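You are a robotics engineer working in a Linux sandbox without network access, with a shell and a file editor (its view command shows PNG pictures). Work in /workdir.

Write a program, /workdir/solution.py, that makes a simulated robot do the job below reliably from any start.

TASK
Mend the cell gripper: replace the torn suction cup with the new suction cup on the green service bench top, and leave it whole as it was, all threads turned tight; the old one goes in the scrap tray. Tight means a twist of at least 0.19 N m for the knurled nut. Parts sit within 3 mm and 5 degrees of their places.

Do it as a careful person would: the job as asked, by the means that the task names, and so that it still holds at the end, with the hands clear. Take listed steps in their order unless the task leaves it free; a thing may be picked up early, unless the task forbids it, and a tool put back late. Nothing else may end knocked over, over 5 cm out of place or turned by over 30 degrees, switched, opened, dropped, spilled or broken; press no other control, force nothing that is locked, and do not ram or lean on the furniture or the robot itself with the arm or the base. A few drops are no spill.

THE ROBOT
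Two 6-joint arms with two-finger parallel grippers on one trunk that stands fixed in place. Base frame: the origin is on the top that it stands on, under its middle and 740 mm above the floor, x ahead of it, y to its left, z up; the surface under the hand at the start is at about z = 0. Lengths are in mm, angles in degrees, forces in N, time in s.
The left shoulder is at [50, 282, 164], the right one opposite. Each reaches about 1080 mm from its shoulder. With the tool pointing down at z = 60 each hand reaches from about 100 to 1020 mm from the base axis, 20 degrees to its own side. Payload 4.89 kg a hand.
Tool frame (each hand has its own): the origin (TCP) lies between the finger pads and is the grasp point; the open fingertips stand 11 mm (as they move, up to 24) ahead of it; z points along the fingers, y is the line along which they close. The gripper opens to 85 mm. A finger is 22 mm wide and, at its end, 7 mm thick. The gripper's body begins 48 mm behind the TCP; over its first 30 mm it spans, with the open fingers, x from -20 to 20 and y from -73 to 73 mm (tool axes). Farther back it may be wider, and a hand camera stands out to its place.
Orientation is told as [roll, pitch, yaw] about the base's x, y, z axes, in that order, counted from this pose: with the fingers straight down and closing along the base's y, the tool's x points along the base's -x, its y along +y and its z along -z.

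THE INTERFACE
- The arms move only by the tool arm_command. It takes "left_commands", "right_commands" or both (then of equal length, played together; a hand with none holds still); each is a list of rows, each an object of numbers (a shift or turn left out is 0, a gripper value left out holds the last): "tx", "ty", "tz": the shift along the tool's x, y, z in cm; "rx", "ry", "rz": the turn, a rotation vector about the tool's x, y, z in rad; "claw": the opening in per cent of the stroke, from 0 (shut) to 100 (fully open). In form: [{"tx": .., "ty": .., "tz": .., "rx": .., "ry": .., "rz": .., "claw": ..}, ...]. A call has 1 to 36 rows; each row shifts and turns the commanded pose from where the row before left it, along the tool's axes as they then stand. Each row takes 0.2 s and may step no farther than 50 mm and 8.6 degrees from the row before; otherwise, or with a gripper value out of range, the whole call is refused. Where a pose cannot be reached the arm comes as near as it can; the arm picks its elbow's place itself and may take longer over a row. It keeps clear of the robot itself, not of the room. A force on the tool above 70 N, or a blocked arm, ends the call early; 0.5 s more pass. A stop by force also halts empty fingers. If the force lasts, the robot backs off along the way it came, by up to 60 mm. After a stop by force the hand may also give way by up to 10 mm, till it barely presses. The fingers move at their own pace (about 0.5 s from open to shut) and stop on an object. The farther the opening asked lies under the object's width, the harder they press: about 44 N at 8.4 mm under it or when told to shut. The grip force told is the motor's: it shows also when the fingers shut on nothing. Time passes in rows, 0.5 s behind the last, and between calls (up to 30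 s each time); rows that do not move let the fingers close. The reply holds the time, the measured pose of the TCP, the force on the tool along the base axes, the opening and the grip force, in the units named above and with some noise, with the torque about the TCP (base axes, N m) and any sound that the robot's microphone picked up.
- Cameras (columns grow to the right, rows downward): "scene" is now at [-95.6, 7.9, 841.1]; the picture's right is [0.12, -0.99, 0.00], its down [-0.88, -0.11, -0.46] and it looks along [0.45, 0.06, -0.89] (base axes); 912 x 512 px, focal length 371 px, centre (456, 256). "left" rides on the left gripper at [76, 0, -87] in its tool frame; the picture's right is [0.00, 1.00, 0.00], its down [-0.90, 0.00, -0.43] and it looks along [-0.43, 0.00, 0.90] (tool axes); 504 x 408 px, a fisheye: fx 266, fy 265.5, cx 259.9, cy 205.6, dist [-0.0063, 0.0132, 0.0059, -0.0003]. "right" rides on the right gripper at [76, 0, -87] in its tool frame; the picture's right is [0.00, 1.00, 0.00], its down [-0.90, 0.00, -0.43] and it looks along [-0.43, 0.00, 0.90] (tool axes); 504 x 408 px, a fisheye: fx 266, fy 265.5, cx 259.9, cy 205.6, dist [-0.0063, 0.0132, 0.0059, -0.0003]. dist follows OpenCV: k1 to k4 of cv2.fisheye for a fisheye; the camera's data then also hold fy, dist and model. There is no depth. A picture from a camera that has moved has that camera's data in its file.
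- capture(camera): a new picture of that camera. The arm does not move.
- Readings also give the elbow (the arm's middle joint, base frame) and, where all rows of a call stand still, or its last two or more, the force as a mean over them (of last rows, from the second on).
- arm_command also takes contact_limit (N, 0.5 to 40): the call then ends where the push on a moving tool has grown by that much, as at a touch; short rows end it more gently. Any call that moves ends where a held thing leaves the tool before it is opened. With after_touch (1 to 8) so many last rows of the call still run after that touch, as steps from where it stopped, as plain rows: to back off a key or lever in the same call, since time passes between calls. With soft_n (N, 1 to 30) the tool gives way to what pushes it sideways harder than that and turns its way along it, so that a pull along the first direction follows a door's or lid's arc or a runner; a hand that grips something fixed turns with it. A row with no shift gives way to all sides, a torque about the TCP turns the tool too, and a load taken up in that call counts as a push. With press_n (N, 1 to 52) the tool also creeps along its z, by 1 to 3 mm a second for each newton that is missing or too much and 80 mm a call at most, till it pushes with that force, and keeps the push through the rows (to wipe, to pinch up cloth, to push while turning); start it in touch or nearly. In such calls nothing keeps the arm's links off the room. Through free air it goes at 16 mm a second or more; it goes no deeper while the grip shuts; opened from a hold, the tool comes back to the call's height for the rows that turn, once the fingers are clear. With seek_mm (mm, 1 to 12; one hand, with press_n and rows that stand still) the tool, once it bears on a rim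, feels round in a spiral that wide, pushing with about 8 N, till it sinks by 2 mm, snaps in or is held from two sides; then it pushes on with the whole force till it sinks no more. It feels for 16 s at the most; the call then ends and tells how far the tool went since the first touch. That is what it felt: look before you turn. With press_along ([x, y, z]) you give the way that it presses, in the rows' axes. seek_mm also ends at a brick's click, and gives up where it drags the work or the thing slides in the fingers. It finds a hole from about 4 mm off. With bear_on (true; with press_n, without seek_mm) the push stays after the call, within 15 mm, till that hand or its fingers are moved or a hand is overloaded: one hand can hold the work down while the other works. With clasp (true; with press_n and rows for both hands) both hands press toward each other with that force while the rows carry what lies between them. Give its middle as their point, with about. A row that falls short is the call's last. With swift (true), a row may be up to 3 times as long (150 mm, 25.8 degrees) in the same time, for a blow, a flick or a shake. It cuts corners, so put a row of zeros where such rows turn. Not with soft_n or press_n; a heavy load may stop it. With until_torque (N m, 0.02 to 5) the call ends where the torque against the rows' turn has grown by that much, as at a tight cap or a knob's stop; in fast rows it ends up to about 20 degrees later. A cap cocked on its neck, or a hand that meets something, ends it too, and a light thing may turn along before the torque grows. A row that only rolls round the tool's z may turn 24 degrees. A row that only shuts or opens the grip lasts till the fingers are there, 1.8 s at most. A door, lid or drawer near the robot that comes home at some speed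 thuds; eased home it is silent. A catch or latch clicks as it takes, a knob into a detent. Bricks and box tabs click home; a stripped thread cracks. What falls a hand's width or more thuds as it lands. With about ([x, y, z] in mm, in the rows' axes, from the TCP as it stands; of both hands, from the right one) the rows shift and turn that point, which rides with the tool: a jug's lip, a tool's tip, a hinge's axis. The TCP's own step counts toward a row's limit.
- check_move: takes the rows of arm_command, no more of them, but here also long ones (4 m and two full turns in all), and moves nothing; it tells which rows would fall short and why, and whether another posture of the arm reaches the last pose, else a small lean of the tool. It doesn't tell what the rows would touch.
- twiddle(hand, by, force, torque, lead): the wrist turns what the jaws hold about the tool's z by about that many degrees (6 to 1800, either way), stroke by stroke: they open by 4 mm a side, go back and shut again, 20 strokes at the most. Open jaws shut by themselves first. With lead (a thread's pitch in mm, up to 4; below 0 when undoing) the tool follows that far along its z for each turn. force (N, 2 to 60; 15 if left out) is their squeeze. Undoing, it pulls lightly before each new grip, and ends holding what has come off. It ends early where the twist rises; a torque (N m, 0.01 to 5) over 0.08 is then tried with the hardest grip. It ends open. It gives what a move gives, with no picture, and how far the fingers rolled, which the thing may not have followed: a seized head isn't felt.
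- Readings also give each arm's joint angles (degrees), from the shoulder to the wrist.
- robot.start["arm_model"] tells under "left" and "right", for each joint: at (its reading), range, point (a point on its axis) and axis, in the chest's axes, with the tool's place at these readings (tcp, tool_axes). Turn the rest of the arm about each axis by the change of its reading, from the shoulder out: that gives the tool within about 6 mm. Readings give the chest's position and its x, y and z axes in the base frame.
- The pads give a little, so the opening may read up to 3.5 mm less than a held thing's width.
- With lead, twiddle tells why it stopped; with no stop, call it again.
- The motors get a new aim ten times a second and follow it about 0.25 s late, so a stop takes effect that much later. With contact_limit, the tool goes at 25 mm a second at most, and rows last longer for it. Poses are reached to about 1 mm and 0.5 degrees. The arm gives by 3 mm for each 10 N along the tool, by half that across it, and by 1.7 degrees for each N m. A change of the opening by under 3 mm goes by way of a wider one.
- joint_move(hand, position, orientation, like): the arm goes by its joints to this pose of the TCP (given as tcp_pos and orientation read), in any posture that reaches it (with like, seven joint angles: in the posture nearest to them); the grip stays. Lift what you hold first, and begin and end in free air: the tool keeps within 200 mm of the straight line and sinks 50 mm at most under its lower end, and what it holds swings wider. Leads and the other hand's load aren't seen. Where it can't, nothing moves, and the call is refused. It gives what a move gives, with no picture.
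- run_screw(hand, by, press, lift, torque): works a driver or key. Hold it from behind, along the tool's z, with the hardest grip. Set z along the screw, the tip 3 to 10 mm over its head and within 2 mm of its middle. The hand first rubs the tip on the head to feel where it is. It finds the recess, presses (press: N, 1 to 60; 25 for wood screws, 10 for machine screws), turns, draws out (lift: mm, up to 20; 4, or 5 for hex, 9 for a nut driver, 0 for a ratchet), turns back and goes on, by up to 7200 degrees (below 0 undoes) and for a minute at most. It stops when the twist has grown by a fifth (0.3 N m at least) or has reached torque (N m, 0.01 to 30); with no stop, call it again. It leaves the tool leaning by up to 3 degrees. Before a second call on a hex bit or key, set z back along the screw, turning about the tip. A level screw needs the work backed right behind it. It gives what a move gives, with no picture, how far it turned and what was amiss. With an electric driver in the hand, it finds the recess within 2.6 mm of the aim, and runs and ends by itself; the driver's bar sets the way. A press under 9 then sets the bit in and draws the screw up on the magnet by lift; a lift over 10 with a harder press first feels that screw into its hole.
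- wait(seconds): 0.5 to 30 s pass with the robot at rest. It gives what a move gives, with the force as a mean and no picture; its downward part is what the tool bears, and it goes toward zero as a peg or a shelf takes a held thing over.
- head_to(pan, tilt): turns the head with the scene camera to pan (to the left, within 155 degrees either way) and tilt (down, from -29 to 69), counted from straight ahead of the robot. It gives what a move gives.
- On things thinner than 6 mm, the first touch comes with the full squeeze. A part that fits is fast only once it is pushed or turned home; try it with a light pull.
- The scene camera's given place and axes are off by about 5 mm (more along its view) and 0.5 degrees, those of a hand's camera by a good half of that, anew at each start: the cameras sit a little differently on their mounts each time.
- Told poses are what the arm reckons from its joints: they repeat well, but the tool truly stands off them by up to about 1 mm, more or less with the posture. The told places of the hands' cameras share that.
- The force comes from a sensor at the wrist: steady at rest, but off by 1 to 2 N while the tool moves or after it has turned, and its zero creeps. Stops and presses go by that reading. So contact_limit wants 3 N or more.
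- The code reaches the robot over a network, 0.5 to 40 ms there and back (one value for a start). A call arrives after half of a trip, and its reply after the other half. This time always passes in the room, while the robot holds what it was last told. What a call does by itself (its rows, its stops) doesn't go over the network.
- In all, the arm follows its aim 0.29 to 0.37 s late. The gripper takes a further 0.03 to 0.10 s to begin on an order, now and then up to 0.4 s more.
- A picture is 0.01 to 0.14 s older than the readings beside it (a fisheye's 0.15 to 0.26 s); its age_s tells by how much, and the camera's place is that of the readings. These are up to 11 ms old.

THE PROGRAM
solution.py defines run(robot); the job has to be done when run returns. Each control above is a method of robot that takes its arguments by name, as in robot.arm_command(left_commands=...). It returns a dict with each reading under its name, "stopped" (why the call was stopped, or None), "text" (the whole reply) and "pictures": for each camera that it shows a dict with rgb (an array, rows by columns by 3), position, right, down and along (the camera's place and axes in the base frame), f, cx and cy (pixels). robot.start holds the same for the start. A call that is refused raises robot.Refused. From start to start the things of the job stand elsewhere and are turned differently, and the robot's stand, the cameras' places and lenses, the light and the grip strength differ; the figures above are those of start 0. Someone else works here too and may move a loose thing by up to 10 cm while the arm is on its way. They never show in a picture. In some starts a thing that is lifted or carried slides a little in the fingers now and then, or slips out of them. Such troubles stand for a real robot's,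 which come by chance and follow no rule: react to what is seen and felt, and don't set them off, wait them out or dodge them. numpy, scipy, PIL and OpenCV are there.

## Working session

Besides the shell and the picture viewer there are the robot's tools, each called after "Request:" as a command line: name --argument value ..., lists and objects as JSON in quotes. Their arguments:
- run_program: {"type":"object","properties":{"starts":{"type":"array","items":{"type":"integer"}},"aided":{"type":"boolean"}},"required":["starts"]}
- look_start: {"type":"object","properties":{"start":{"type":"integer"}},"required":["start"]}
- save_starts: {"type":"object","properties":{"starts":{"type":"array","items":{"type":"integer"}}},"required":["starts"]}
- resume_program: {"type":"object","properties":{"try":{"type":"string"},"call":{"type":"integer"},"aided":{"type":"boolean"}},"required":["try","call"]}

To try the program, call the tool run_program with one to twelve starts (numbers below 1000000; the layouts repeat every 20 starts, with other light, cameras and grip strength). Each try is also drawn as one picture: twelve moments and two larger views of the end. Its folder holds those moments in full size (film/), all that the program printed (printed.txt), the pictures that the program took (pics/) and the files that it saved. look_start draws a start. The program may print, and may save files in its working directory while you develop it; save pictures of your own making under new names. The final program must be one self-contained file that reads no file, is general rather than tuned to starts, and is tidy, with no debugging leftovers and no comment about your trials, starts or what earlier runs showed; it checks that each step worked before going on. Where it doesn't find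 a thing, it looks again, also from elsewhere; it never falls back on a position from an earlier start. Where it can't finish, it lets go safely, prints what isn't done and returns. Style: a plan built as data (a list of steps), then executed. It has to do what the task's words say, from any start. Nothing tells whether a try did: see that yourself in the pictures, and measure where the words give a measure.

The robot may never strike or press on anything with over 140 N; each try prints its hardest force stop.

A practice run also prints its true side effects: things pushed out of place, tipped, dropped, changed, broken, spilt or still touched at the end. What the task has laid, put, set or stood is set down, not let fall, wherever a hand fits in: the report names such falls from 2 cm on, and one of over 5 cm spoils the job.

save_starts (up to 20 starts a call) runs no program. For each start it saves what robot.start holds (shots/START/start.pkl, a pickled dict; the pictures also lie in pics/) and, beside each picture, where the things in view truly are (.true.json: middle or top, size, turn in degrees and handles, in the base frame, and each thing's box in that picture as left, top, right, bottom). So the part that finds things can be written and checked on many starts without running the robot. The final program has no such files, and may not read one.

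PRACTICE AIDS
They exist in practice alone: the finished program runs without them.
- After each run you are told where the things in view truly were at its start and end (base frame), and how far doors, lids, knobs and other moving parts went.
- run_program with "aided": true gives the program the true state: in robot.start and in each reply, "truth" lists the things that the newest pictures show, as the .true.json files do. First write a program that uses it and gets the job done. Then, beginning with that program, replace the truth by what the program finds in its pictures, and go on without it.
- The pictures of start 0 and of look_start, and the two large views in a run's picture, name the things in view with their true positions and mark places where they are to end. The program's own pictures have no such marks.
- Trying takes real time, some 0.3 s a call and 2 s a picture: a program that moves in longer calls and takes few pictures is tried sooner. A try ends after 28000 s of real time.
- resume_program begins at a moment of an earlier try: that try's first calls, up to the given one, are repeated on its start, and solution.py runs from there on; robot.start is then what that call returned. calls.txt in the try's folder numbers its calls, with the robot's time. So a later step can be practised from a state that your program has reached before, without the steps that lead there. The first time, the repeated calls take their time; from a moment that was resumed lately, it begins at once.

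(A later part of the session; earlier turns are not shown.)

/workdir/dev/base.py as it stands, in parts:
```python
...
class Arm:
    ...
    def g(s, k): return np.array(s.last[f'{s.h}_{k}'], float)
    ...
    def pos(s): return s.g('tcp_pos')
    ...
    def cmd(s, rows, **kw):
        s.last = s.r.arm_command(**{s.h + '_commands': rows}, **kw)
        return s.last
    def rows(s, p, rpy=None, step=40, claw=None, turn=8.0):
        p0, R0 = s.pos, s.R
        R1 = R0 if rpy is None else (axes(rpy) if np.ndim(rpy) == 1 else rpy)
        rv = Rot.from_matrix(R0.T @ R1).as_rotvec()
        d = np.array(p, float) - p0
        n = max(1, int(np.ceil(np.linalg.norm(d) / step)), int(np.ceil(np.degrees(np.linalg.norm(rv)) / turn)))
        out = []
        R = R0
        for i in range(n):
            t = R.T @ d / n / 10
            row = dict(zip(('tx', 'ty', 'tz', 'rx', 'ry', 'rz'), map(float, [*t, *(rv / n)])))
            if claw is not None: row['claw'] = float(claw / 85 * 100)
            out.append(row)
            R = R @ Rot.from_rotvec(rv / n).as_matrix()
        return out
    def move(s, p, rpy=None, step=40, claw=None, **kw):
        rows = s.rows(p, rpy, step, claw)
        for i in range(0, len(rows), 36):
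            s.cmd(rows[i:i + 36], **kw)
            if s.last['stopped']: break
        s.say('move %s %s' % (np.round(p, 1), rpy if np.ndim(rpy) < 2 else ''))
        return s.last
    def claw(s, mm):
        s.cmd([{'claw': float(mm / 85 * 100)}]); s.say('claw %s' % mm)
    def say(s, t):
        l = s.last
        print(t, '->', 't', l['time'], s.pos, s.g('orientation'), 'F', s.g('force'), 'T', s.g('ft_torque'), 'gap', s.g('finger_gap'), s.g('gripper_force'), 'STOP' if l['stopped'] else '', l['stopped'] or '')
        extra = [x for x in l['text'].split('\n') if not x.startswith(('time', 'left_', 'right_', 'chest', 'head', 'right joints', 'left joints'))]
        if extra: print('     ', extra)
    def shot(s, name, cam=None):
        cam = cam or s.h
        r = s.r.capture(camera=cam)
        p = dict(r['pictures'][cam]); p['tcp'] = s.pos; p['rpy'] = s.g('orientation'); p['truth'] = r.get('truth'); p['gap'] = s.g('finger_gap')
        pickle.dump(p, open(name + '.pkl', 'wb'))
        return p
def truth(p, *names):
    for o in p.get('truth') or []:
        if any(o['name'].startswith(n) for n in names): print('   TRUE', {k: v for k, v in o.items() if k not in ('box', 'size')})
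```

Request:
run_program --starts '[0]' --aided true

```text
start 0: the program ran to its end; ended at 94 s after 48 calls; force stops 0; side effects: none; picture: runs/003_start0/film.png
truly, at the start (base frame, mm): suction cup middle [368.0, 59.0, 90.0], turned -90.0 degrees; suction cup middle [368.0, 80.0, 90.0], turned -90.0 degrees; suction cup middle [263.0, -11.0, 26.0], turned -177.0 degrees; suction cup middle [368.0, -37.0, 90.0], turned -90.0 degrees; retaining plate middle [368.0, 21.0, 98.0], turned -90.0 degrees; knurled nut middle [368.0, 21.0, 115.0], turned -90.0 degrees; torn suction cup middle [368.0, -17.0, 90.0], turned -90.0 degrees; grip scrap top [379.0, -137.0, 4.0], turned -99.0 degrees; scrap tray middle [379.0, -137.0, 18.0], turned -99.0 degrees
truly, at the end (base frame, mm): suction cup middle [368.0, 59.0, 90.0], turned -90.0 degrees; suction cup middle [368.0, 79.0, 90.0], turned -90.0 degrees; suction cup middle [263.0, -11.0, 26.0], turned -177.0 degrees; suction cup middle [368.0, -38.0, 90.0], turned -90.0 degrees; retaining plate middle [368.0, 21.0, 98.0], turned -90.0 degrees; knurled nut middle [368.0, 21.0, 116.0], turned -90.0 degrees; torn suction cup middle [368.0, -17.0, 90.0], turned -90.0 degrees; grip scrap top [379.0, -137.0, 4.0], turned -99.0 degrees; scrap tray middle [379.0, -137.0, 18.0], turned -99.0 degrees
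12 (right hand): the force on the tool changed by as much as was asked; the commanded pose now lies on the row's line, as far along as the tool got"]
wait -> t 51.7 [479.7 -49.1  24.2] [ 0.   0.  89.9] F [-0.2  0.9  0.5] T [-0.13 -0.04  0.01] gap 0.0 33.0  
move [480 -50  35] [0, 0, 90] -> t 52.6 [479.6 -50.4  34.9] [ 0.   0.  89.9] F [ 0.1  0.4 -0.9] T [-0.05  0.02 -0.01] gap 0.0 32.9  
move [480 -50 180] [0, 0, 90] -> t 54.1 [480.4 -50.2 180.3] [ 0.2 -0.1 90.4] F [-0.3  0.8 -0.8] T [-0.13 -0.04 -0.01] gap 40.0 0.0  
move [368.   21.3 160. ] [0, 0, 90] -> t 55.5 [369.4  21.4 160. ] [ 0.1  0.2 89.9] F [ 0.2  0.2 -0.7] T [-0.02  0.02 -0.01] gap 40.0 0.1  
move [368.   21.3 136. ] [0, 0, 90] -> t 57.2 [367.9  21.8 136.1] [ 0.2  0.1 89.9] F [-0.5  0.8  0.2] T [-0.11 -0.08  0.01] gap 40.0 0.1  
move [368.   21.3 136. ] [0, 0, 90] -> t 58.1 [367.9  21.8 136.1] [-0.3 -0.5 89.9] F [-0.7  0.1  0.8] T [-0.03 -0.09  0.01] gap 40.0 0.0  
twiddle -> t 94.2 [368.   21.5 137.3] [ 0.  -0.4 90. ] F [ 0.   0.8 -0.5] T [-0.13 -0.01 -0.01] gap 38.8 0.1  
      ['fingers rolled: -360.0', 'strokes: 4']
time: 94.2
left_tcp_pos: [544.0, 249.7, 355.8]
left_orientation: [0.0, 0.0, 0.0]
left_force: [0.2, 0.3, 0.2]
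left_mean force: [-0.08, 0.11, 0.2]
left_ft_torque: [-0.03, 0.02, 0.01]
left_finger_gap: 85.3
left_gripper_force: 0.1
left_joint angles: [4.2, 0.4, 0.0, 88.3, 88.8, 90.0, 4.2]
left_elbow: [63.1, 412.8, 589.1]
right_tcp_pos: [368.0, 21.5, 137.3]
right_orientation: [0.0, -0.4, 90.0]
right_force: [0.0, 0.8, -0.5]
right_mean force: [-0.03, 0.74, -0.45]
right_ft_torque: [-0.13, -0.01, -0.01]
right_finger_gap: 38.8
right_gripper_force: 0.1
right_joint angles: [40.5, 11.4, 0.0, 109.6, 121.3, 89.7, -49.4]
right_elbow: [119.2, -359.9, 581.0]
chest position: [0.3, 0.1, 163.8]
chest axes: [[1.0, 0.0, 0.0], [0.0, 1.0, 0.0], [0.0, 0.0, 1.0]]
head pan, tilt: [7.0, 62.9]
fingers rolled: -360.0
strokes: 4 dict_keys(['stopped', 'text', 'time', 'left_tcp_pos', 'left_orientation', 'left_force', 'left_mean force', 'left_ft_torque', 'left_finger_gap', 'left_gripper_force', 'left_joint angles', 'left_elbow', 'right_tcp_pos', 'right_orientation', 'right_force', 'right_mean force', 'right_ft_torque', 'right_finger_gap', 'right_gripper_force', 'right_joint angles', 'right_elbow', 'chest position', 'chest axes', 'head pan, tilt', 'fingers rolled', 'strokes', 'truth', 'pictures'])
   TRUE {'name': 'knurled nut', 'centre': [368.0, 21.0, 116.0], 'yaw': -90.0, 'tilt': 0, 'foot_top_z': [109.0, 124.0]}
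```

```bash
cd /workdir; cat $(ls -d runs/* | tail -1)/printed.txt | cut -c1-300
```

```text
move [480 -50  60] [0, 0, 90] -> t 3.1 [479.4 -49.6  60.1] [ 0.2  0.2 89.9] F [ 2.   5.7 -0.6] T [-0.73  0.35 -0.05] gap 85.3 0.1  
zero -> t 4.0 [479.5 -49.7  60.1] [ 0.1  0.1 89.9] F [ 1.9  5.8 -1.1] T [-0.74  0.33 -0.05] gap 85.3 0.0  
zero -> t 4.9 [479.5 -49.7  60.1] [ 0.1  0.1 89.9] F [ 1.6  5.1 -0.9] T [-0.65  0.29 -0.04] gap 85.3 0.1  
zero -> t 5.8 [479.5 -49.7  60.1] [ 0.1  0.1 89.9] F [ 1.7  5.3 -1. ] T [-0.68  0.31 -0.06] gap 85.3 0.1  
move [480 -50  60] [0, 0, 90] -> t 6.7 [480.5 -49.5  59.9] [ 0.1  0.1 89.9] F [ 1.7  5.5 -0.9] T [-0.7   0.3  -0.05] gap 85.3 0.1  
move [480 -50  60] [0, 0, 90] -> t 7.6 [479.5 -50.5  60. ] [-0.2 -0.3 90.2] F [ 1.6  5.8 -1. ] T [-0.75  0.31 -0.07] gap 85.3 0.1  
move [480 -50  60] [0, 0, 90] -> t 8.5 [479.5 -50.3  60. ] [-0.1 -0.2 90.2] F [ 2.2  5.8 -0.7] T [-0.76  0.38 -0.07] gap 85.3 0.1  
wait -> t 10.0 [479.5 -50.3  60. ] [-0.1 -0.3 90.2] F [ 2.1  5.4 -0.8] T [-0.69  0.36 -0.06] gap 85.3 0.1  
tx 0.2 -> t 10.9 [479.5 -50.3  60. ] [-0.1 -0.3 90.2] F [ 1.7  5.8 -0.7] T [-0.75  0.32 -0.06] gap 85.3 0.0  
tx 0.2 -> t 11.8 [479.5 -50.3  60. ] [-0.1 -0.3 90.2] F [ 2.   5.6 -1.1] T [-0.72  0.35 -0.07] gap 85.3 0.1  
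tx 0.2 -> t 12.7 [479.5 -50.3  60. ] [-0.1 -0.3 90.2] F [ 1.9  5.6 -0.8] T [-0.71  0.34 -0.07] gap 85.3 0.0  
claw 85 -> t 13.6 [479.5 -50.3  60. ] [-0.1 -0.3 90.2] F [ 1.7  5.3 -0.4] T [-0.68  0.31 -0.06] gap 85.3 0.1  
move [480 -50  30] [0, 0, 90] -> t 14.5 [480.3 -50.1  30.2] [ 0.3  0.3 89.7] F [ 2.   6.1 -0.7] T [-0.78  0.35 -0.04] gap 85.3 0.0  
move [480 -50   5] [0, 0, 90] -> t 17.6 [480.9 -50.5  22.7] [ 0.4  0.2 89.8] F [ 0.  -0.8  0.9] T [ 0.01 -0.01  0.05] gap 85.3 0.1 STOP stopped in row 13 (right hand): the force on the tool changed by as much as was asked; the commanded pose now lies on the row's line, as far along as the tool got
      ["stopped in row 13 (right hand): the force on the tool changed by as much as was asked; the commanded pose now lies on the row's line, as far along as the tool got"]
wait -> t 18.6 [480.9 -50.5  22.8] [ 0.3  0.2 89.8] F [ 0.  -1.3  0.6] T [ 0.06 -0.01  0.07] gap 85.3 0.0  
move [480 -50  35] [0, 0, 90] -> t 19.5 [479.1 -49.6  35.1] [-0.2  0.2 89.8] F [ 0.   0.1 -1.2] T [-0.03  0.01 -0.03] gap 85.3 0.0  
claw 60 -> t 20.6 [479.1 -49.6  35.2] [-0.2  0.2 90.3] F [-0.3  0.  -1. ] T [ 0.   -0.03 -0.02] gap 60.1 0.1  
move [480 -50  30] [0, 0, 90] -> t 21.5 [480.2 -50.2  30.4] [-0.1 -0.3 89.8] F [-0.6 -0.1 -0.3] T [ 0.01 -0.08 -0.01] gap 60.1 0.0  
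move [480 -50   5] [0, 0, 90] -> t 23.1 [480.1 -50.6  28.8] [-0.1 -0.3 89.9] F [0.9 0.  0. ] T [0.02 0.12 0.  ] gap 60.1 0.2 STOP stopped in row 5 (right hand): the force on the tool changed by as much as was asked; the commanded pose now lies on the row's line, as far along as the tool got
      ["stopped in row 5 (right hand): the force on the tool changed by as much as was asked; the commanded pose now lies on the row's line, as far along as the tool got"]
wait -> t 24.1 [480.2 -50.5  29. ] [-0.1 -0.3 89.9] F [ 0.2 -0.9  0.1] T [0.06 0.03 0.04] gap 60.1 0.1  
move [480 -50  35] [0, 0, 90] -> t 25.0 [480.  -49.5  35.1] [-0.2  0.2 89.9] F [ 0.3 -0.7 -0.3] T [ 0.12  0.05 -0.01] gap 60.1 0.0  
claw 45 -> t 26.1 [480.  -49.5  35.1] [-0.2  0.2 89.9] F [-0.1 -1.1 -0.1] T [ 0.17 -0.02 -0.01] gap 45.2 0.0  
move [480 -50  30] [0, 0, 90] -> t 27.0 [480.2 -50.3  29.9] [ 0.3  0.2 89.9] F [ 0.2 -0.5 -0.1] T [0.07 0.03 0.  ] gap 45.2 0.0  
move [480 -50   5] [0, 0, 90] -> t 30.4 [480.3 -50.3  22.2] [ 0.2  0.1 89.9] F [0.  0.1 1.3] T [ 0.   -0.01  0.  ] gap 45.2 0.0 STOP stopped in row 15 (right hand): the force on the tool changed by as much as was asked; the commanded pose now lies on the row's line, as far along as the tool got
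      ["stopped in row 15 (right hand): the force on the tool changed by as much as was asked; the commanded pose now lies on the row's line, as far along as the tool got"]
wait -> t 31.4 [480.3 -50.3  22.3] [ 0.2  0.1 89.9] F [-0.5 -0.2  0.9] T [ 0.03 -0.07  0.  ] gap 45.2 0.1  
move [480 -50  35] [0, 0, 90] -> t 32.4 [480.2 -50.3  34.6] [-0.2 -0.3 90.3] F [-0.3  0.4 -1. ] T [-0.04 -0.03 -0.02] gap 45.2 0.2  
claw 32 -> t 33.5 [480.2 -50.3  34.6] [-0.2 -0.3 90.2] F [-0.1  0.  -1. ] T [ 0.01  0.   -0.01] gap 32.1 0.1  
move [480 -50  30] [0, 0, 90] -> t 34.4 [479.2 -49.3  30.7] [ 0.2  0.2 89.8] F [0.2 0.4 0.2] T [-0.05  0.02 -0.01] gap 32.1 0.0  
move [480 -50   5] [0, 0, 90] -> t 37.2 [479.3 -49.3  24. ] [ 0.1  0.  89.9] F [-0.6  0.2  0.4] T [-0.01 -0.07  0.02] gap 32.1 0.1 STOP stopped in row 12 (right hand): the force on the tool changed by as much as was asked; the commanded pose now lies on the row's line, as far along as the tool got
      ["stopped in row 12 (right hand): the force on the tool changed by as much as was asked; the commanded pose now lies on the row's line, as far along as the tool got"]
wait -> t 38.2 [479.4 -49.3  24. ] [ 0.1  0.1 89.9] F [-0.3  0.2  0.7] T [-0.05 -0.03  0.02] gap 32.1 0.0  
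move [480 -50  35] [0, 0, 90] -> t 39.1 [480.3 -50.5  34.8] [ 0.1  0.  90.3] F [-0.4  0.4 -0.9] T [-0.04 -0.04  0.01] gap 32.1 0.0  
claw 13 -> t 40.2 [480.3 -50.3  34.9] [ 0.1  0.  90.4] F [-0.5 -0.2 -0.8] T [ 0.05 -0.06  0.01] gap 13.2 0.0  
move [480 -50  30] [0, 0, 90] -> t 41.1 [480.4 -50.2  29.6] [ 0.   0.  89.9] F [-0.3  0.2 -0.1] T [-0.02 -0.04  0.01] gap 13.2 0.1  
move [480 -50   5] [0, 0, 90] -> t 43.9 [480.1 -50.1  24.7] [ 0.1  0.  89.9] F [0.1 0.  0.6] T [0.02 0.01 0.  ] gap 13.2 0.1 STOP stopped in row 11 (right hand): the force on the tool changed by as much as was asked; the commanded pose now lies on the row's line, as far along as the tool got
      ["stopped in row 11 (right hand): the force on the tool changed by as much as was asked; the commanded pose now lies on the row's line, as far along as the tool got"]
wait -> t 44.9 [480.1 -50.1  24.7] [ 0.1  0.  89.9] F [-0.4  0.1  0.4] T [-0.01 -0.04  0.  ] gap 13.2 0.0  
move [480 -50  35] [0, 0, 90] -> t 45.8 [480.  -50.5  35.2] [-0.5 -0.1 89.9] F [-0.3 -0.3 -1. ] T [ 0.05 -0.04 -0.02] gap 13.2 0.0  
claw 0 -> t 46.9 [480.  -50.5  35.2] [-0.5 -0.1 89.9] F [-0.2 -0.5 -0.6] T [ 0.07 -0.03 -0.02] gap 0.0 32.7  
move [480 -50  30] [0, 0, 90] -> t 47.8 [480.  -49.1  29.8] [ 0.   0.  89.9] F [-0.2 -0.9 -0.2] T [ 0.14 -0.02  0.  ] gap 0.0 33.4  
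move [480 -50   5] [0, 0, 90] -> t 50.6 [479.7 -49.1  24.2] [ 0.   0.  89.9] F [0.1 0.6 0.6] T [-0.08 -0.03  0.02] gap 0.0 33.4 STOP stopped in row 12 (right hand): the force on the tool changed by as much as was asked; the commanded pose now lies on the row's line, as far along as the tool got
      ["stopped in row 12 (right hand): the force on the tool changed by as much as was asked; the commanded pose now lies on the row's line, as far along as the tool got"]
wait -> t 51.7 [479.7 -49.1  24.2] [ 0.   0.  89.9] F [-0.2  0.9  0.5] T [-0.13 -0.04  0.01] gap 0.0 33.0  
move [480 -50  35] [0, 0, 90] -> t 52.6 [479.6 -50.4  34.9] [ 0.   0.  89.9] F [ 0.1  0.4 -0.9] T [-0.05  0.02 -0.01] gap 0.0 32.9  
move [480 -50 180] [0, 0, 90] -> t 54.1 [480.4 -50.2 180.3] [ 0.2 -0.1 90.4] F [-0.3  0.8 -0.8] T [-0.13 -0.04 -0.01] gap 40.0 0.0  
move [368.   21.3 160. ] [0, 0, 90] -> t 55.5 [369.4  21.4 160. ] [ 0.1  0.2 89.9] F [ 0.2  0.2 -0.7] T [-0.02  0.02 -0.01] gap 40.0 0.1  
move [368.   21.3 136. ] [0, 0, 90] -> t 57.2 [367.9  21.8 136.1] [ 0.2  0.1 89.9] F [-0.5  0.8  0.2] T [-0.11 -0.08  0.01] gap 40.0 0.1  
move [368.   21.3 136. ] [0, 0, 90] -> t 58.1 [367.9  21.8 136.1] [-0.3 -0.5 89.9] F [-0.7  0.1  0.8] T [-0.03 -0.09  0.01] gap 40.0 0.0  
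twiddle -> t 94.2 [368.   21.5 137.3] [ 0.  -0.4 90. ] F [ 0.   0.8 -0.5] T [-0.13 -0.01 -0.01] gap 38.8 0.1  
      ['fingers rolled: -360.0', 'strokes: 4']
time: 94.2
left_tcp_pos: [544.0, 249.7, 355.8]
left_orientation: [0.0, 0.0, 0.0]
left_force: [0.2, 0.3, 0.2]
left_mean force: [-0.08, 0.11, 0.2]
left_ft_torque: [-0.03, 0.02, 0.01]
left_finger_gap: 85.3
left_gripper_force: 0.1
left_joint angles: [4.2, 0.4, 0.0, 88.3, 88.8, 90.0, 4.2]
left_elbow: [63.1, 412.8, 589.1]
right_tcp_pos: [368.0, 21.5, 137.3]
right_orientation: [0.0, -0.4, 90.0]
right_force: [0.0, 0.8, -0.5]
right_mean force: [-0.03, 0.74, -0.45]
right_ft_torque: [-0.13, -0.01, -0.01]
right_finger_gap: 38.8
right_gripper_force: 0.1
right_joint angles: [40.5, 11.4, 0.0, 109.6, 121.3, 89.7, -49.4]
right_elbow: [119.2, -359.9, 581.0]
chest position: [0.3, 0.1, 163.8]
chest axes: [[1.0, 0.0, 0.0], [0.0, 1.0, 0.0], [0.0, 0.0, 1.0]]
head pan, tilt: [7.0, 62.9]
fingers rolled: -360.0
strokes: 4 dict_keys(['stopped', 'text', 'time', 'left_tcp_pos', 'left_orientation', 'left_force', 'left_mean force', 'left_ft_torque', 'left_finger_gap', 'left_gripper_force', 'left_joint angles', 'left_elbow', 'right_tcp_pos', 'right_orientation', 'right_force', 'right_mean force', 'right_ft_torqu
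   TRUE {'name': 'knurled nut', 'centre': [368.0, 21.0, 116.0], 'yaw': -90.0, 'tilt': 0, 'foot_top_z': [109.0, 124.0]}
```

```bash
cd /workdir; tail -3 runs/003_start0/calls.txt; python3 - <<'EOF'
s=open('dev/base.py').read()
s=s.replace("        s.n = 0\n","        s.n = 0; s.sync()\n    def sync(s): s.cp, s.cR = s.pos, s.R\n")
s=s.replace("p0, R0 = s.pos, s.R","p0, R0 = s.cp, s.cR")
s=s.replace("        return out\n","        s.cp, s.cR = np.array(p, float), R1\n        return out\n")
s=s.replace("if s.last['stopped']: break","if s.last['stopped']:\n                s.cp[2] = s.pos[2]; break")
s=s.replace("l['stopped'] or '')","'')")
open('dev/base.py','w').write(s)
EOF
cat > dev/e3.py <<'EOF'
def run(robot):
    a = Arm(robot, 'right')
    c = np.array([368., 21.3, 0])
    for k in range(6):
        a.last = robot.twiddle(hand='right', by=-1800, force=15, lead=-1.0); a.say('twiddle')
        truth(a.shot('b%d' % k), 'knurled')
        if a.g('finger_gap') < 30: break
    a.sync()
    a.move(a.pos + [0, 0, 15], None, step=5); truth(a.shot('c'), 'knurled')
EOF
cat dev/base.py dev/e3.py > solution.py
```

```text
46 58.1 s capture
47 94.2 s twiddle
48 94.2 s capture
```

Request:
resume_program --try "003_start0" --call 48 --aided true

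```text
start 0: the program ran to its end; ended at 490 s after 14 calls; force stops 0; side effects: none; picture: runs/004_start0/film.png
truly, at the start (base frame, mm): suction cup middle [368.0, 59.0, 90.0], turned -90.0 degrees; suction cup middle [368.0, 80.0, 90.0], turned -90.0 degrees; suction cup middle [263.0, -11.0, 26.0], turned -177.0 degrees; suction cup middle [368.0, -37.0, 90.0], turned -90.0 degrees; retaining plate middle [368.0, 21.0, 98.0], turned -90.0 degrees; knurled nut middle [368.0, 21.0, 115.0], turned -90.0 degrees; torn suction cup middle [368.0, -17.0, 90.0], turned -90.0 degrees; grip scrap top [379.0, -137.0, 4.0], turned -99.0 degrees; scrap tray middle [379.0, -137.0, 18.0], turned -99.0 degrees
truly, at the end (base frame, mm): suction cup middle [368.0, 59.0, 90.0], turned -90.0 degrees; suction cup middle [368.0, 79.0, 90.0], turned -90.0 degrees; suction cup middle [263.0, -11.0, 26.0], turned -177.0 degrees; suction cup middle [368.0, -38.0, 90.0], turned -90.0 degrees; retaining plate middle [368.0, 21.0, 98.0], turned -90.0 degrees; knurled nut middle [368.0, 21.0, 121.0], turned -47.0 degrees; torn suction cup middle [368.0, -17.0, 90.0], turned -90.0 degrees; grip scrap top [379.0, -137.0, 4.0], turned -99.0 degrees; scrap tray middle [379.0, -137.0, 18.0], turned -99.0 degrees
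twiddle -> t 159.5 [367.3  21.  139.6] [-1.0e-01  0.0e+00 -1.7e+02] F [ 0.6  3.1 -0.6] T [-0.42  0.12 -0.03] gap 38.8 0.0  
      ['fingers rolled: -820.0', 'strokes: 6']
   TRUE {'name': 'knurled nut', 'centre': [368.0, 21.0, 119.0], 'yaw': 11.0, 'tilt': 0, 'foot_top_z': [111.0, 126.0]}
twiddle -> t 222.6 [367.8  21.2 141.2] [   0.3    0.2 -170.5] F [ 0.8  2.9 -0.6] T [-0.4   0.14 -0.04] gap 38.8 0.1  
      ['fingers rolled: -720.0', 'strokes: 5']
   TRUE {'name': 'knurled nut', 'centre': [368.0, 21.0, 121.0], 'yaw': 11.0, 'tilt': 0, 'foot_top_z': [113.0, 128.0]}
twiddle -> t 294.6 [367.6  20.8 143.6] [-0.7  0.2 86.1] F [-0.2  0.6 -0.2] T [-0.11 -0.04  0.01] gap 38.8 0.1  
      ['fingers rolled: -616.0', 'strokes: 6']
   TRUE {'name': 'knurled nut', 'centre': [368.0, 21.0, 121.0], 'yaw': -128.0, 'tilt': 0, 'foot_top_z': [114.0, 129.0]}
twiddle -> t 367.4 [367.1  21.1 145.2] [-0.7 -0.5 43.4] F [-1.5 -2.5  0.7] T [ 0.32 -0.25  0.03] gap 38.8 0.1  
      ['fingers rolled: -465.0', 'strokes: 8']
   TRUE {'name': 'knurled nut', 'centre': [368.0, 21.0, 121.0], 'yaw': -50.0, 'tilt': 0, 'foot_top_z': [114.0, 129.0]}
twiddle -> t 424.3 [367.5  20.9 146.5] [-0.8 -0.1 72.4] F [-0.7 -0.9 -0.5] T [ 0.13 -0.13  0.  ] gap 38.8 0.1 STOP 
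      ['fingers rolled: -167.0', 'strokes: 7', 'stopped: it turns too hard, or the strokes slip, at about 0.60 N m']
   TRUE {'name': 'knurled nut', 'centre': [368.0, 21.0, 121.0], 'yaw': -47.0, 'tilt': 0, 'foot_top_z': [114.0, 129.0]}
twiddle -> t 488.6 [368.8  21.3 148.4] [  -0.2    0.9 -170.1] F [ 0.1  3.  -0.7] T [-0.41  0.03 -0.05] gap 38.4 0.1  
      ['fingers rolled: -661.0', 'strokes: 6']
   TRUE {'name': 'knurled nut', 'centre': [368.0, 21.0, 121.0], 'yaw': -47.0, 'tilt': 0, 'foot_top_z': [114.0, 129.0]}
move [368.8  21.3 163.4] None -> t 489.9 [369.   21.5 163.3] [  -0.2    0.9 -170.1] F [ 0.9  3.5 -1.4] T [-0.48  0.14 -0.06] gap 38.8 0.1  
   TRUE {'name': 'knurled nut', 'centre': [368.0, 21.0, 121.0], 'yaw': -47.0, 'tilt': 0, 'foot_top_z': [114.0, 129.0]}
```

```bash
cd /workdir/runs/004_start0; cat calls.txt | tail -16; python3 -c "
import pickle,cv2,numpy as np
def c(f,x0,y0,x1,y1,s):
    im=pickle.load(open(f+'.pkl','rb'))['rgb'][y0:y1,x0:x1,::-1]
    im=(255*(im/255.)**0.7).astype(np.uint8)
    return cv2.resize(im,None,fx=s,fy=s,interpolation=cv2.INTER_CUBIC)
L=[c(f,160,170,350,340,3) for f in ['../003_start0/a','b0','b1','b2','b3','b4','b5','c','c']]
cv2.imwrite('/tmp/m.png',np.vstack([np.hstack(L[:3]),np.hstack(L[3:6]),np.hstack(L[6:])]))
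"
```

```text
47 94.2 s twiddle
48 94.2 s capture
49 159.5 s twiddle
50 159.5 s capture
51 222.6 s twiddle
52 222.6 s capture
53 294.6 s twiddle
54 294.6 s capture
55 367.4 s twiddle
56 367.4 s capture
57 424.3 s twiddle
58 424.4 s capture
59 488.6 s twiddle
60 488.6 s capture
61 489.9 s arm_command
62 489.9 s capture
```

View /tmp/m.png

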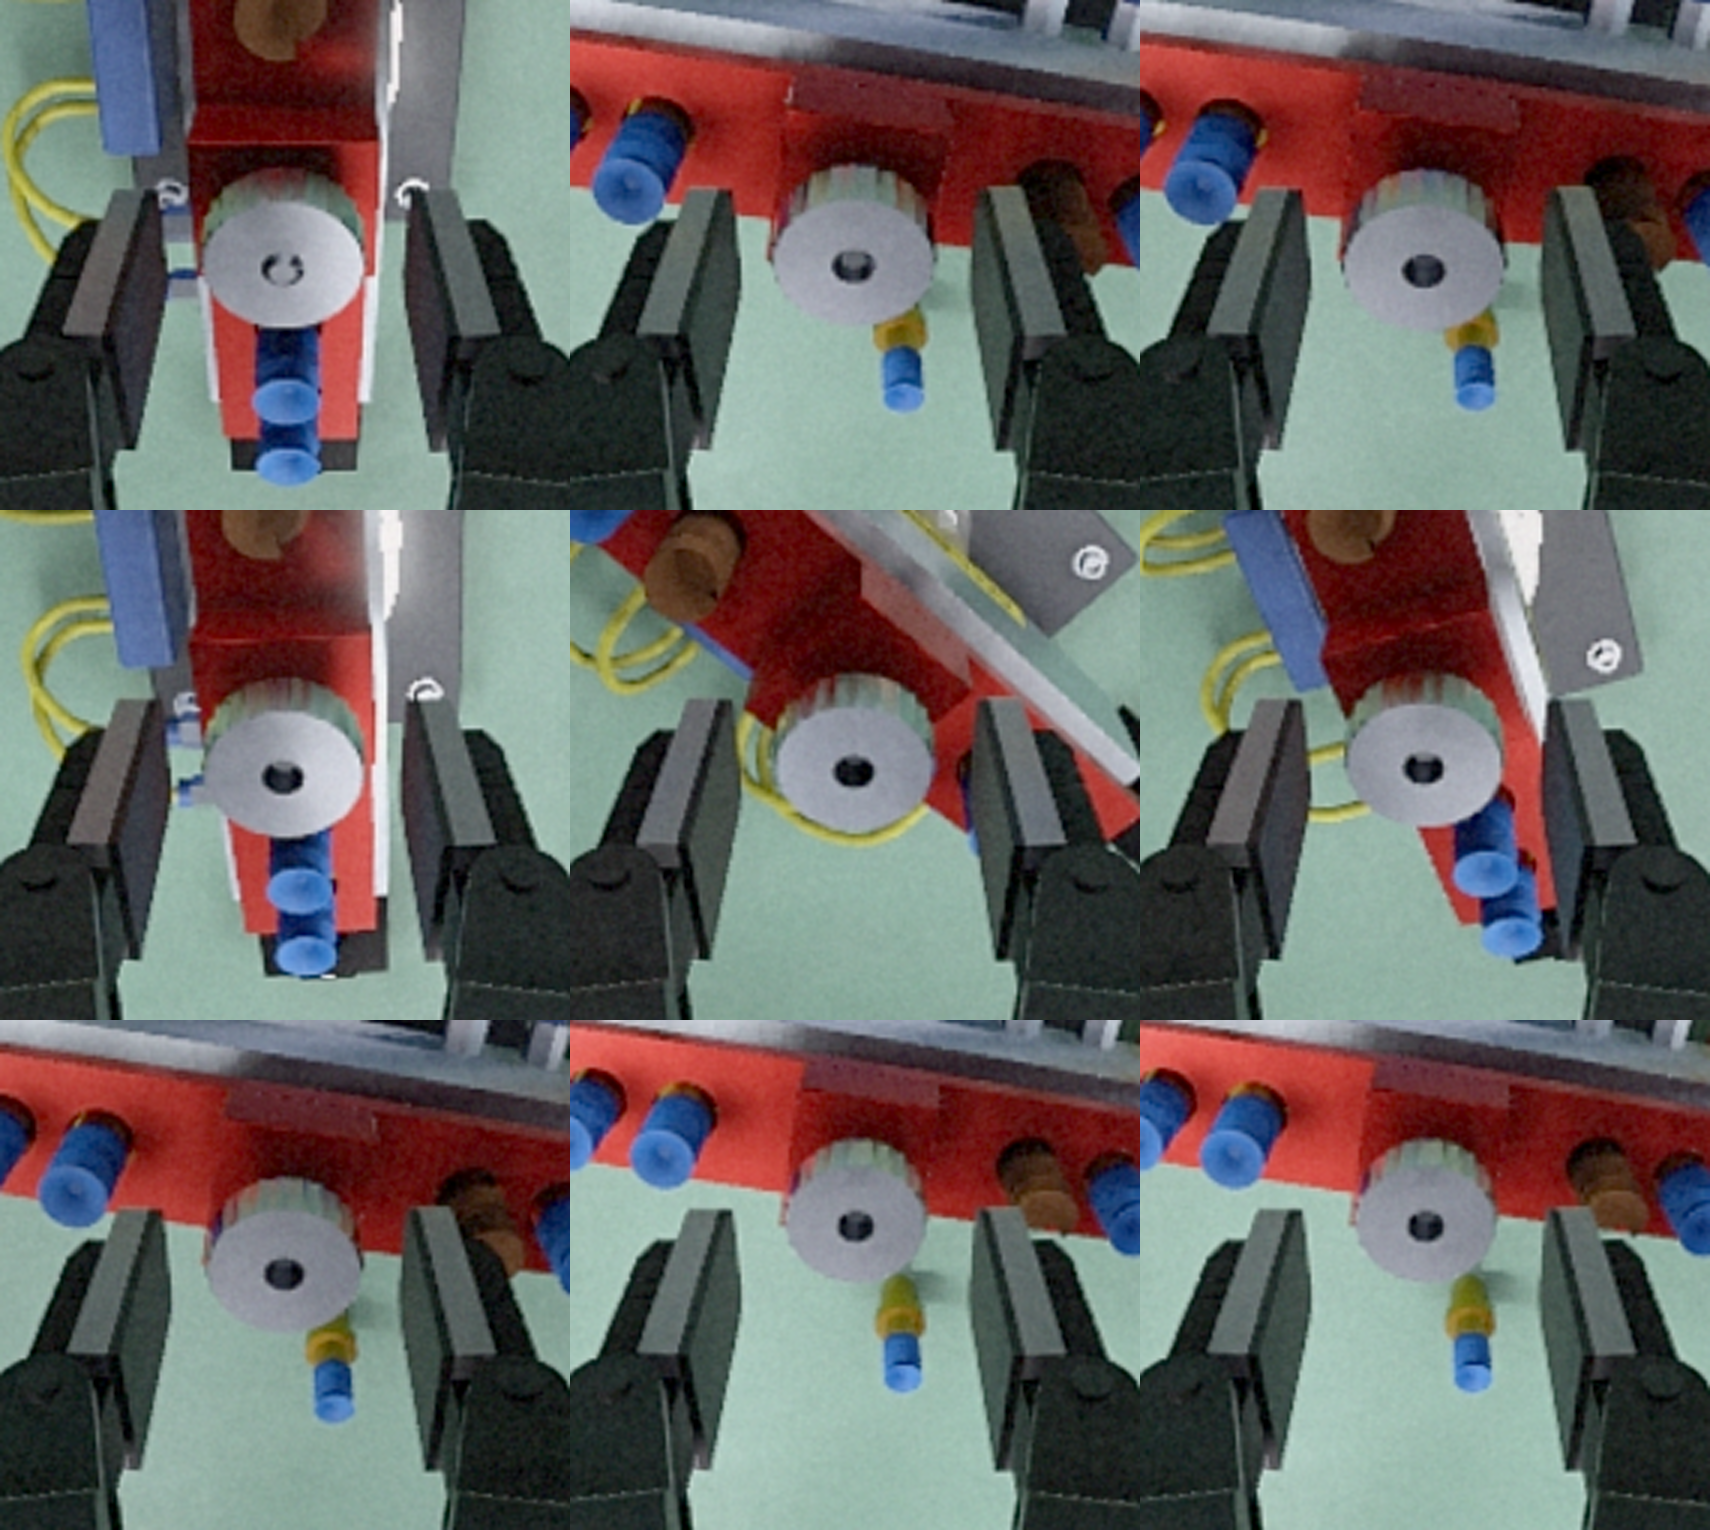

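```bash
cd /workdir; cat > dev/e4.py <<'EOF'
def run(robot):
    a = Arm(robot, 'right')
    a.move([368, 21.2, 140.5], [0, 0, 100]); a.move([368, 21.2, 140.5], [0, 0, 0]); a.move([368, 21.2, 140.5], [0, 0, -100])
    a.last = robot.wait(seconds=0.5); a.say('wait')
    a.claw(21)
    z = 140.5
    for k in range(10):
        a.cmd([{'rz': -np.radians(10), 'tz': -0.1 / 36}] * 3); a.say('turn')
        if k % 2:
            a.cmd([{'tz': -0.1}] * 2); a.say('pull')
            truth(a.shot('b%d' % k), 'knurled')
            a.cmd([{'tz': 0.1}] * 2); a.say('back')
EOF
cat dev/base.py dev/e4.py > solution.py
```

```text
(no output)
```

Request:
resume_program --try "004_start0" --call 52 --aided true

```text
start 0: the program ran to its end; ended at 258 s after 30 calls; force stops 0; side effects: grip nut is still touched; picture: runs/005_start0/film.png
truly, at the start (base frame, mm): suction cup middle [368.0, 59.0, 90.0], turned -90.0 degrees; suction cup middle [368.0, 80.0, 90.0], turned -90.0 degrees; suction cup middle [263.0, -11.0, 26.0], turned -177.0 degrees; suction cup middle [368.0, -37.0, 90.0], turned -90.0 degrees; retaining plate middle [368.0, 21.0, 98.0], turned -90.0 degrees; knurled nut middle [368.0, 21.0, 115.0], turned -90.0 degrees; torn suction cup middle [368.0, -17.0, 90.0], turned -90.0 degrees; grip scrap top [379.0, -137.0, 4.0], turned -99.0 degrees; scrap tray middle [379.0, -137.0, 18.0], turned -99.0 degrees
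truly, at the end (base frame, mm): suction cup middle [368.0, 59.0, 90.0], turned -90.0 degrees; suction cup middle [368.0, 79.0, 90.0], turned -90.0 degrees; suction cup middle [263.0, -11.0, 26.0], turned -177.0 degrees; suction cup middle [368.0, -38.0, 90.0], turned -90.0 degrees; retaining plate middle [368.0, 21.0, 98.0], turned -90.0 degrees; knurled nut middle [368.0, 21.0, 121.0], turned -53.0 degrees; torn suction cup middle [368.0, -17.0, 90.0], turned -90.0 degrees; grip scrap top [379.0, -137.0, 4.0], turned -99.0 degrees; scrap tray middle [379.0, -137.0, 18.0], turned -99.0 degrees
yaw': 70.0, 'tilt': 0, 'foot_top_z': [113.0, 128.0]}
back -> t 239.2 [368.2  21.3 140.6] [ -0.1   0.  -39.9] F [ 0.  -7.   1.5] T [ 0.96 -0.59  0.09] gap 25.6 17.9  
turn -> t 240.5 [368.2  21.4 140.7] [ -0.1  -0.3 -10.1] F [ 0.2 -4.2  2.7] T [ 0.63 -0.43  0.06] gap 25.6 18.1  
turn -> t 241.8 [367.8  21.3 140.8] [-0.2 -0.1 20. ] F [-1.7 -3.6  3.7] T [ 0.43 -0.32  0.02] gap 25.2 16.7  
pull -> t 242.9 [367.8  21.3 140.8] [-0.1 -0.1 20. ] F [-1.1 -2.9 -2.5] T [ 0.45 -0.33  0.08] gap 25.2 16.5  
   TRUE {'name': 'knurled nut', 'centre': [368.0, 21.0, 121.0], 'yaw': 127.0, 'tilt': 0, 'foot_top_z': [114.0, 129.0]}
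back -> t 244.0 [367.8  21.3 140.8] [-0.1 -0.1 20. ] F [-2.4 -4.3  2.5] T [ 0.48 -0.32  0.07] gap 25.2 16.6  
turn -> t 245.3 [367.9  21.2 140.8] [-0.1 -0.2 49.9] F [-1.3 -2.2  2.6] T [ 0.17 -0.15  0.02] gap 25.2 16.7  
turn -> t 246.6 [368.   21.1 140.9] [-0.2 -0.1 79.6] F [-0.7 -0.5  2.7] T [-0.04 -0.03 -0.03] gap 25.2 16.7  
pull -> t 247.7 [368.   21.1 140.9] [-0.2 -0.1 79.8] F [-0.3  0.3 -2.5] T [ 0.01 -0.1  -0.04] gap 25.2 16.6  
   TRUE {'name': 'knurled nut', 'centre': [368.0, 21.0, 121.0], 'yaw': -173.0, 'tilt': 0, 'foot_top_z': [114.0, 129.0]}
back -> t 248.8 [368.   21.1 140.9] [-0.2 -0.1 79.8] F [-1.1 -0.7  2.6] T [ 0.01 -0.06 -0.03] gap 25.2 16.8  
turn -> t 250.1 [368.1  21.1 141. ] [-2.0e-01 -1.0e-01  1.1e+02] F [-0.9  1.1  1.9] T [-0.23 -0.07 -0.04] gap 25.2 16.9  
turn -> t 251.4 [368.2  21.1 141.1] [-2.000e-01 -1.000e-01  1.397e+02] F [0.4 2.4 1.6] T [-0.4   0.13 -0.05] gap 25.2 16.5  
pull -> t 252.5 [368.2  21.1 141.1] [ -0.2   0.  139.8] F [ 4.5  4.2 -3.6] T [-0.45  0.13 -0.01] gap 25.2 16.6  
   TRUE {'name': 'knurled nut', 'centre': [368.0, 21.0, 121.0], 'yaw': -113.0, 'tilt': 0, 'foot_top_z': [114.0, 129.0]}
back -> t 253.6 [368.2  21.2 141.1] [-2.000e-01 -1.000e-01  1.398e+02] F [0.3 2.8 1.8] T [-0.46  0.07  0.01] gap 25.2 16.3  
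turn -> t 254.9 [367.9  21.3 141.2] [ -0.2   0.  170. ] F [1.  3.2 2.1] T [-0.42  0.1  -0.04] gap 25.2 16.4  
turn -> t 256.2 [367.9  21.5 141.2] [-1.000e-01  0.000e+00 -1.599e+02] F [0.3 3.1 2.2] T [-0.43  0.06 -0.03] gap 25.2 16.8  
pull -> t 257.3 [367.8  21.4 141.8] [-1.000e-01  0.000e+00 -1.599e+02] F [ 0.6  2.7 -2. ] T [-0.36  0.07 -0.04] gap 25.2 16.7  
   TRUE {'name': 'knurled nut', 'centre': [368.0, 21.0, 122.0], 'yaw': -53.0, 'tilt': 0, 'foot_top_z': [115.0, 130.0]}
back -> t 258.4 [368.   21.4 140.9] [-1.000e-01  0.000e+00 -1.599e+02] F [0.7 2.3 1.6] T [-0.39  0.18 -0.02] gap 25.2 16.6
```

```bash
cd /workdir; cat $(ls -d runs/* | tail -1)/printed.txt | cut -c1-300
```

```text
move [368.   21.2 140.5] [0, 0, 100] -> t 225.7 [367.7  21.5 140.1] [ 0.2  0.1 99.8] F [ 0.2  1.  -0.3] T [-0.15  0.03  0.  ] gap 38.8 0.1  
move [368.   21.2 140.5] [0, 0, 0] -> t 229.0 [367.5  21.3 139.7] [ 0.2  0.1 -0.2] F [-2.1 -5.2  1.1] T [ 0.67 -0.36  0.07] gap 38.8 0.1  
move [368.   21.2 140.5] [0, 0, -100] -> t 232.3 [367.5  21.2 140.5] [ -0.2   0.1 -99.9] F [ -4.3 -10.8   2.4] T [ 1.38 -0.77  0.13] gap 38.8 0.1  
wait -> t 233.3 [367.5  21.2 140.2] [ -0.2   0.1 -99.8] F [ -5.  -11.3   2.7] T [ 1.44 -0.85  0.13] gap 38.8 0.0  
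claw 21 -> t 234.4 [367.9  21.1 140.5] [ -0.1   0.1 -99.9] F [ -2.  -11.5   2.8] T [ 1.43 -0.84  0.1 ] gap 25.6 18.1  
turn -> t 235.7 [368.1  21.2 140.5] [ -0.1   0.1 -70.2] F [-3.8 -9.5  2. ] T [ 1.23 -0.75  0.07] gap 25.6 17.3  
turn -> t 237.0 [368.2  21.3 140.6] [ -0.1   0.  -40. ] F [ 0.3 -6.9  1.7] T [ 0.99 -0.56  0.07] gap 25.6 17.6  
pull -> t 238.1 [368.2  21.3 140.6] [ -0.1   0.  -39.9] F [ 0.4 -6.1 -0.7] T [ 0.94 -0.63  0.08] gap 25.6 18.1  
   TRUE {'name': 'knurled nut', 'centre': [368.0, 21.0, 121.0], 'yaw': 70.0, 'tilt': 0, 'foot_top_z': [113.0, 128.0]}
back -> t 239.2 [368.2  21.3 140.6] [ -0.1   0.  -39.9] F [ 0.  -7.   1.5] T [ 0.96 -0.59  0.09] gap 25.6 17.9  
turn -> t 240.5 [368.2  21.4 140.7] [ -0.1  -0.3 -10.1] F [ 0.2 -4.2  2.7] T [ 0.63 -0.43  0.06] gap 25.6 18.1  
turn -> t 241.8 [367.8  21.3 140.8] [-0.2 -0.1 20. ] F [-1.7 -3.6  3.7] T [ 0.43 -0.32  0.02] gap 25.2 16.7  
pull -> t 242.9 [367.8  21.3 140.8] [-0.1 -0.1 20. ] F [-1.1 -2.9 -2.5] T [ 0.45 -0.33  0.08] gap 25.2 16.5  
   TRUE {'name': 'knurled nut', 'centre': [368.0, 21.0, 121.0], 'yaw': 127.0, 'tilt': 0, 'foot_top_z': [114.0, 129.0]}
back -> t 244.0 [367.8  21.3 140.8] [-0.1 -0.1 20. ] F [-2.4 -4.3  2.5] T [ 0.48 -0.32  0.07] gap 25.2 16.6  
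turn -> t 245.3 [367.9  21.2 140.8] [-0.1 -0.2 49.9] F [-1.3 -2.2  2.6] T [ 0.17 -0.15  0.02] gap 25.2 16.7  
turn -> t 246.6 [368.   21.1 140.9] [-0.2 -0.1 79.6] F [-0.7 -0.5  2.7] T [-0.04 -0.03 -0.03] gap 25.2 16.7  
pull -> t 247.7 [368.   21.1 140.9] [-0.2 -0.1 79.8] F [-0.3  0.3 -2.5] T [ 0.01 -0.1  -0.04] gap 25.2 16.6  
   TRUE {'name': 'knurled nut', 'centre': [368.0, 21.0, 121.0], 'yaw': -173.0, 'tilt': 0, 'foot_top_z': [114.0, 129.0]}
back -> t 248.8 [368.   21.1 140.9] [-0.2 -0.1 79.8] F [-1.1 -0.7  2.6] T [ 0.01 -0.06 -0.03] gap 25.2 16.8  
turn -> t 250.1 [368.1  21.1 141. ] [-2.0e-01 -1.0e-01  1.1e+02] F [-0.9  1.1  1.9] T [-0.23 -0.07 -0.04] gap 25.2 16.9  
turn -> t 251.4 [368.2  21.1 141.1] [-2.000e-01 -1.000e-01  1.397e+02] F [0.4 2.4 1.6] T [-0.4   0.13 -0.05] gap 25.2 16.5  
pull -> t 252.5 [368.2  21.1 141.1] [ -0.2   0.  139.8] F [ 4.5  4.2 -3.6] T [-0.45  0.13 -0.01] gap 25.2 16.6  
   TRUE {'name': 'knurled nut', 'centre': [368.0, 21.0, 121.0], 'yaw': -113.0, 'tilt': 0, 'foot_top_z': [114.0, 129.0]}
back -> t 253.6 [368.2  21.2 141.1] [-2.000e-01 -1.000e-01  1.398e+02] F [0.3 2.8 1.8] T [-0.46  0.07  0.01] gap 25.2 16.3  
turn -> t 254.9 [367.9  21.3 141.2] [ -0.2   0.  170. ] F [1.  3.2 2.1] T [-0.42  0.1  -0.04] gap 25.2 16.4  
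turn -> t 256.2 [367.9  21.5 141.2] [-1.000e-01  0.000e+00 -1.599e+02] F [0.3 3.1 2.2] T [-0.43  0.06 -0.03] gap 25.2 16.8  
pull -> t 257.3 [367.8  21.4 141.8] [-1.000e-01  0.000e+00 -1.599e+02] F [ 0.6  2.7 -2. ] T [-0.36  0.07 -0.04] gap 25.2 16.7  
   TRUE {'name': 'knurled nut', 'centre': [368.0, 21.0, 122.0], 'yaw': -53.0, 'tilt': 0, 'foot_top_z': [115.0, 130.0]}
back -> t 258.4 [368.   21.4 140.9] [-1.000e-01  0.000e+00 -1.599e+02] F [0.7 2.3 1.6] T [-0.39  0.18 -0.02] gap 25.2 16.6  
```

```bash
cd /workdir; tail -2 runs/005_start0/calls.txt; cat > dev/e5.py <<'EOF'
def run(robot):
    np.set_printoptions(suppress=True)
    a = Arm(robot, 'right')
    c = np.array([368., 21.2, 0])
    for k in range(8):
        a.move(a.cp + [0, 0, 2], None, step=1)
    truth(a.shot('a'), 'knurled')
    a.move(c + [0, 0, 175], [0, 0, 90]); truth(a.shot('b'), 'knurled')
    a.move([500, 100, 175], [0, 0, 90])
    a.move([500, 100, 40], [0, 0, 90]); truth(a.shot('c'), 'knurled')
    a.move([500, 100, 22], [0, 0, 90], step=1, contact_limit=6)
    a.claw(45)
    a.move([500, 100, 60], [0, 0, 90]); truth(a.shot('d'), 'knurled')
    a.move([500, 100, 170], [0, 0, 90]); truth(a.shot('e'), 'knurled')
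    a.move(c + [0, 0, 170], [0, 0, 90]); a.shot('f')
    a.move(c + [0, 0, 118], [0, 0, 90], step=10); a.shot('g')
    a.claw(24)
    for k in range(8):
        a.move(a.cp + [0, 0, 5], None, step=2)
    truth(a.shot('h'), 'retain', 'suction', 'torn')
    a.move(c + [0, 0, 175], [0, 0, 90]); a.shot('i')
    a.move([520, -60, 175], [0, 0, 90])
    a.move([520, -60, 45], [0, 0, 90]); truth(a.shot('j'), 'retain')
    a.move([520, -60, 22], [0, 0, 90], step=1, contact_limit=6)
    a.claw(50)
    a.move([520, -60, 170], [0, 0, 90]); truth(a.shot('k'), 'retain')
    a.move([520, 10, 50], [0, 0, 90]); truth(a.shot('k2'), 'retain')
    a.move([520, -60, 170], [0, 0, 90])
    a.move(c + [0, 38, 160], [0, 0, 90]); a.shot('l')
    a.move(c + [0, -38, 160], [0, 0, 90], claw=30); a.shot('m')
    a.move(c + [0, -38, 116], [0, 0, 90], step=8); a.shot('n')
    a.claw(6)
    for k in range(8):
        a.move(a.cp + [0, 0, 3], None, step=1.5)
    truth(a.shot('o'), 'suction', 'torn')
    a.move(c + [0, -38, 185], [0, 0, 90]); truth(a.shot('p'), 'torn')
EOF
cat dev/base.py dev/e5.py > solution.py
```

```text
81 257.3 s capture
82 258.4 s arm_command
```

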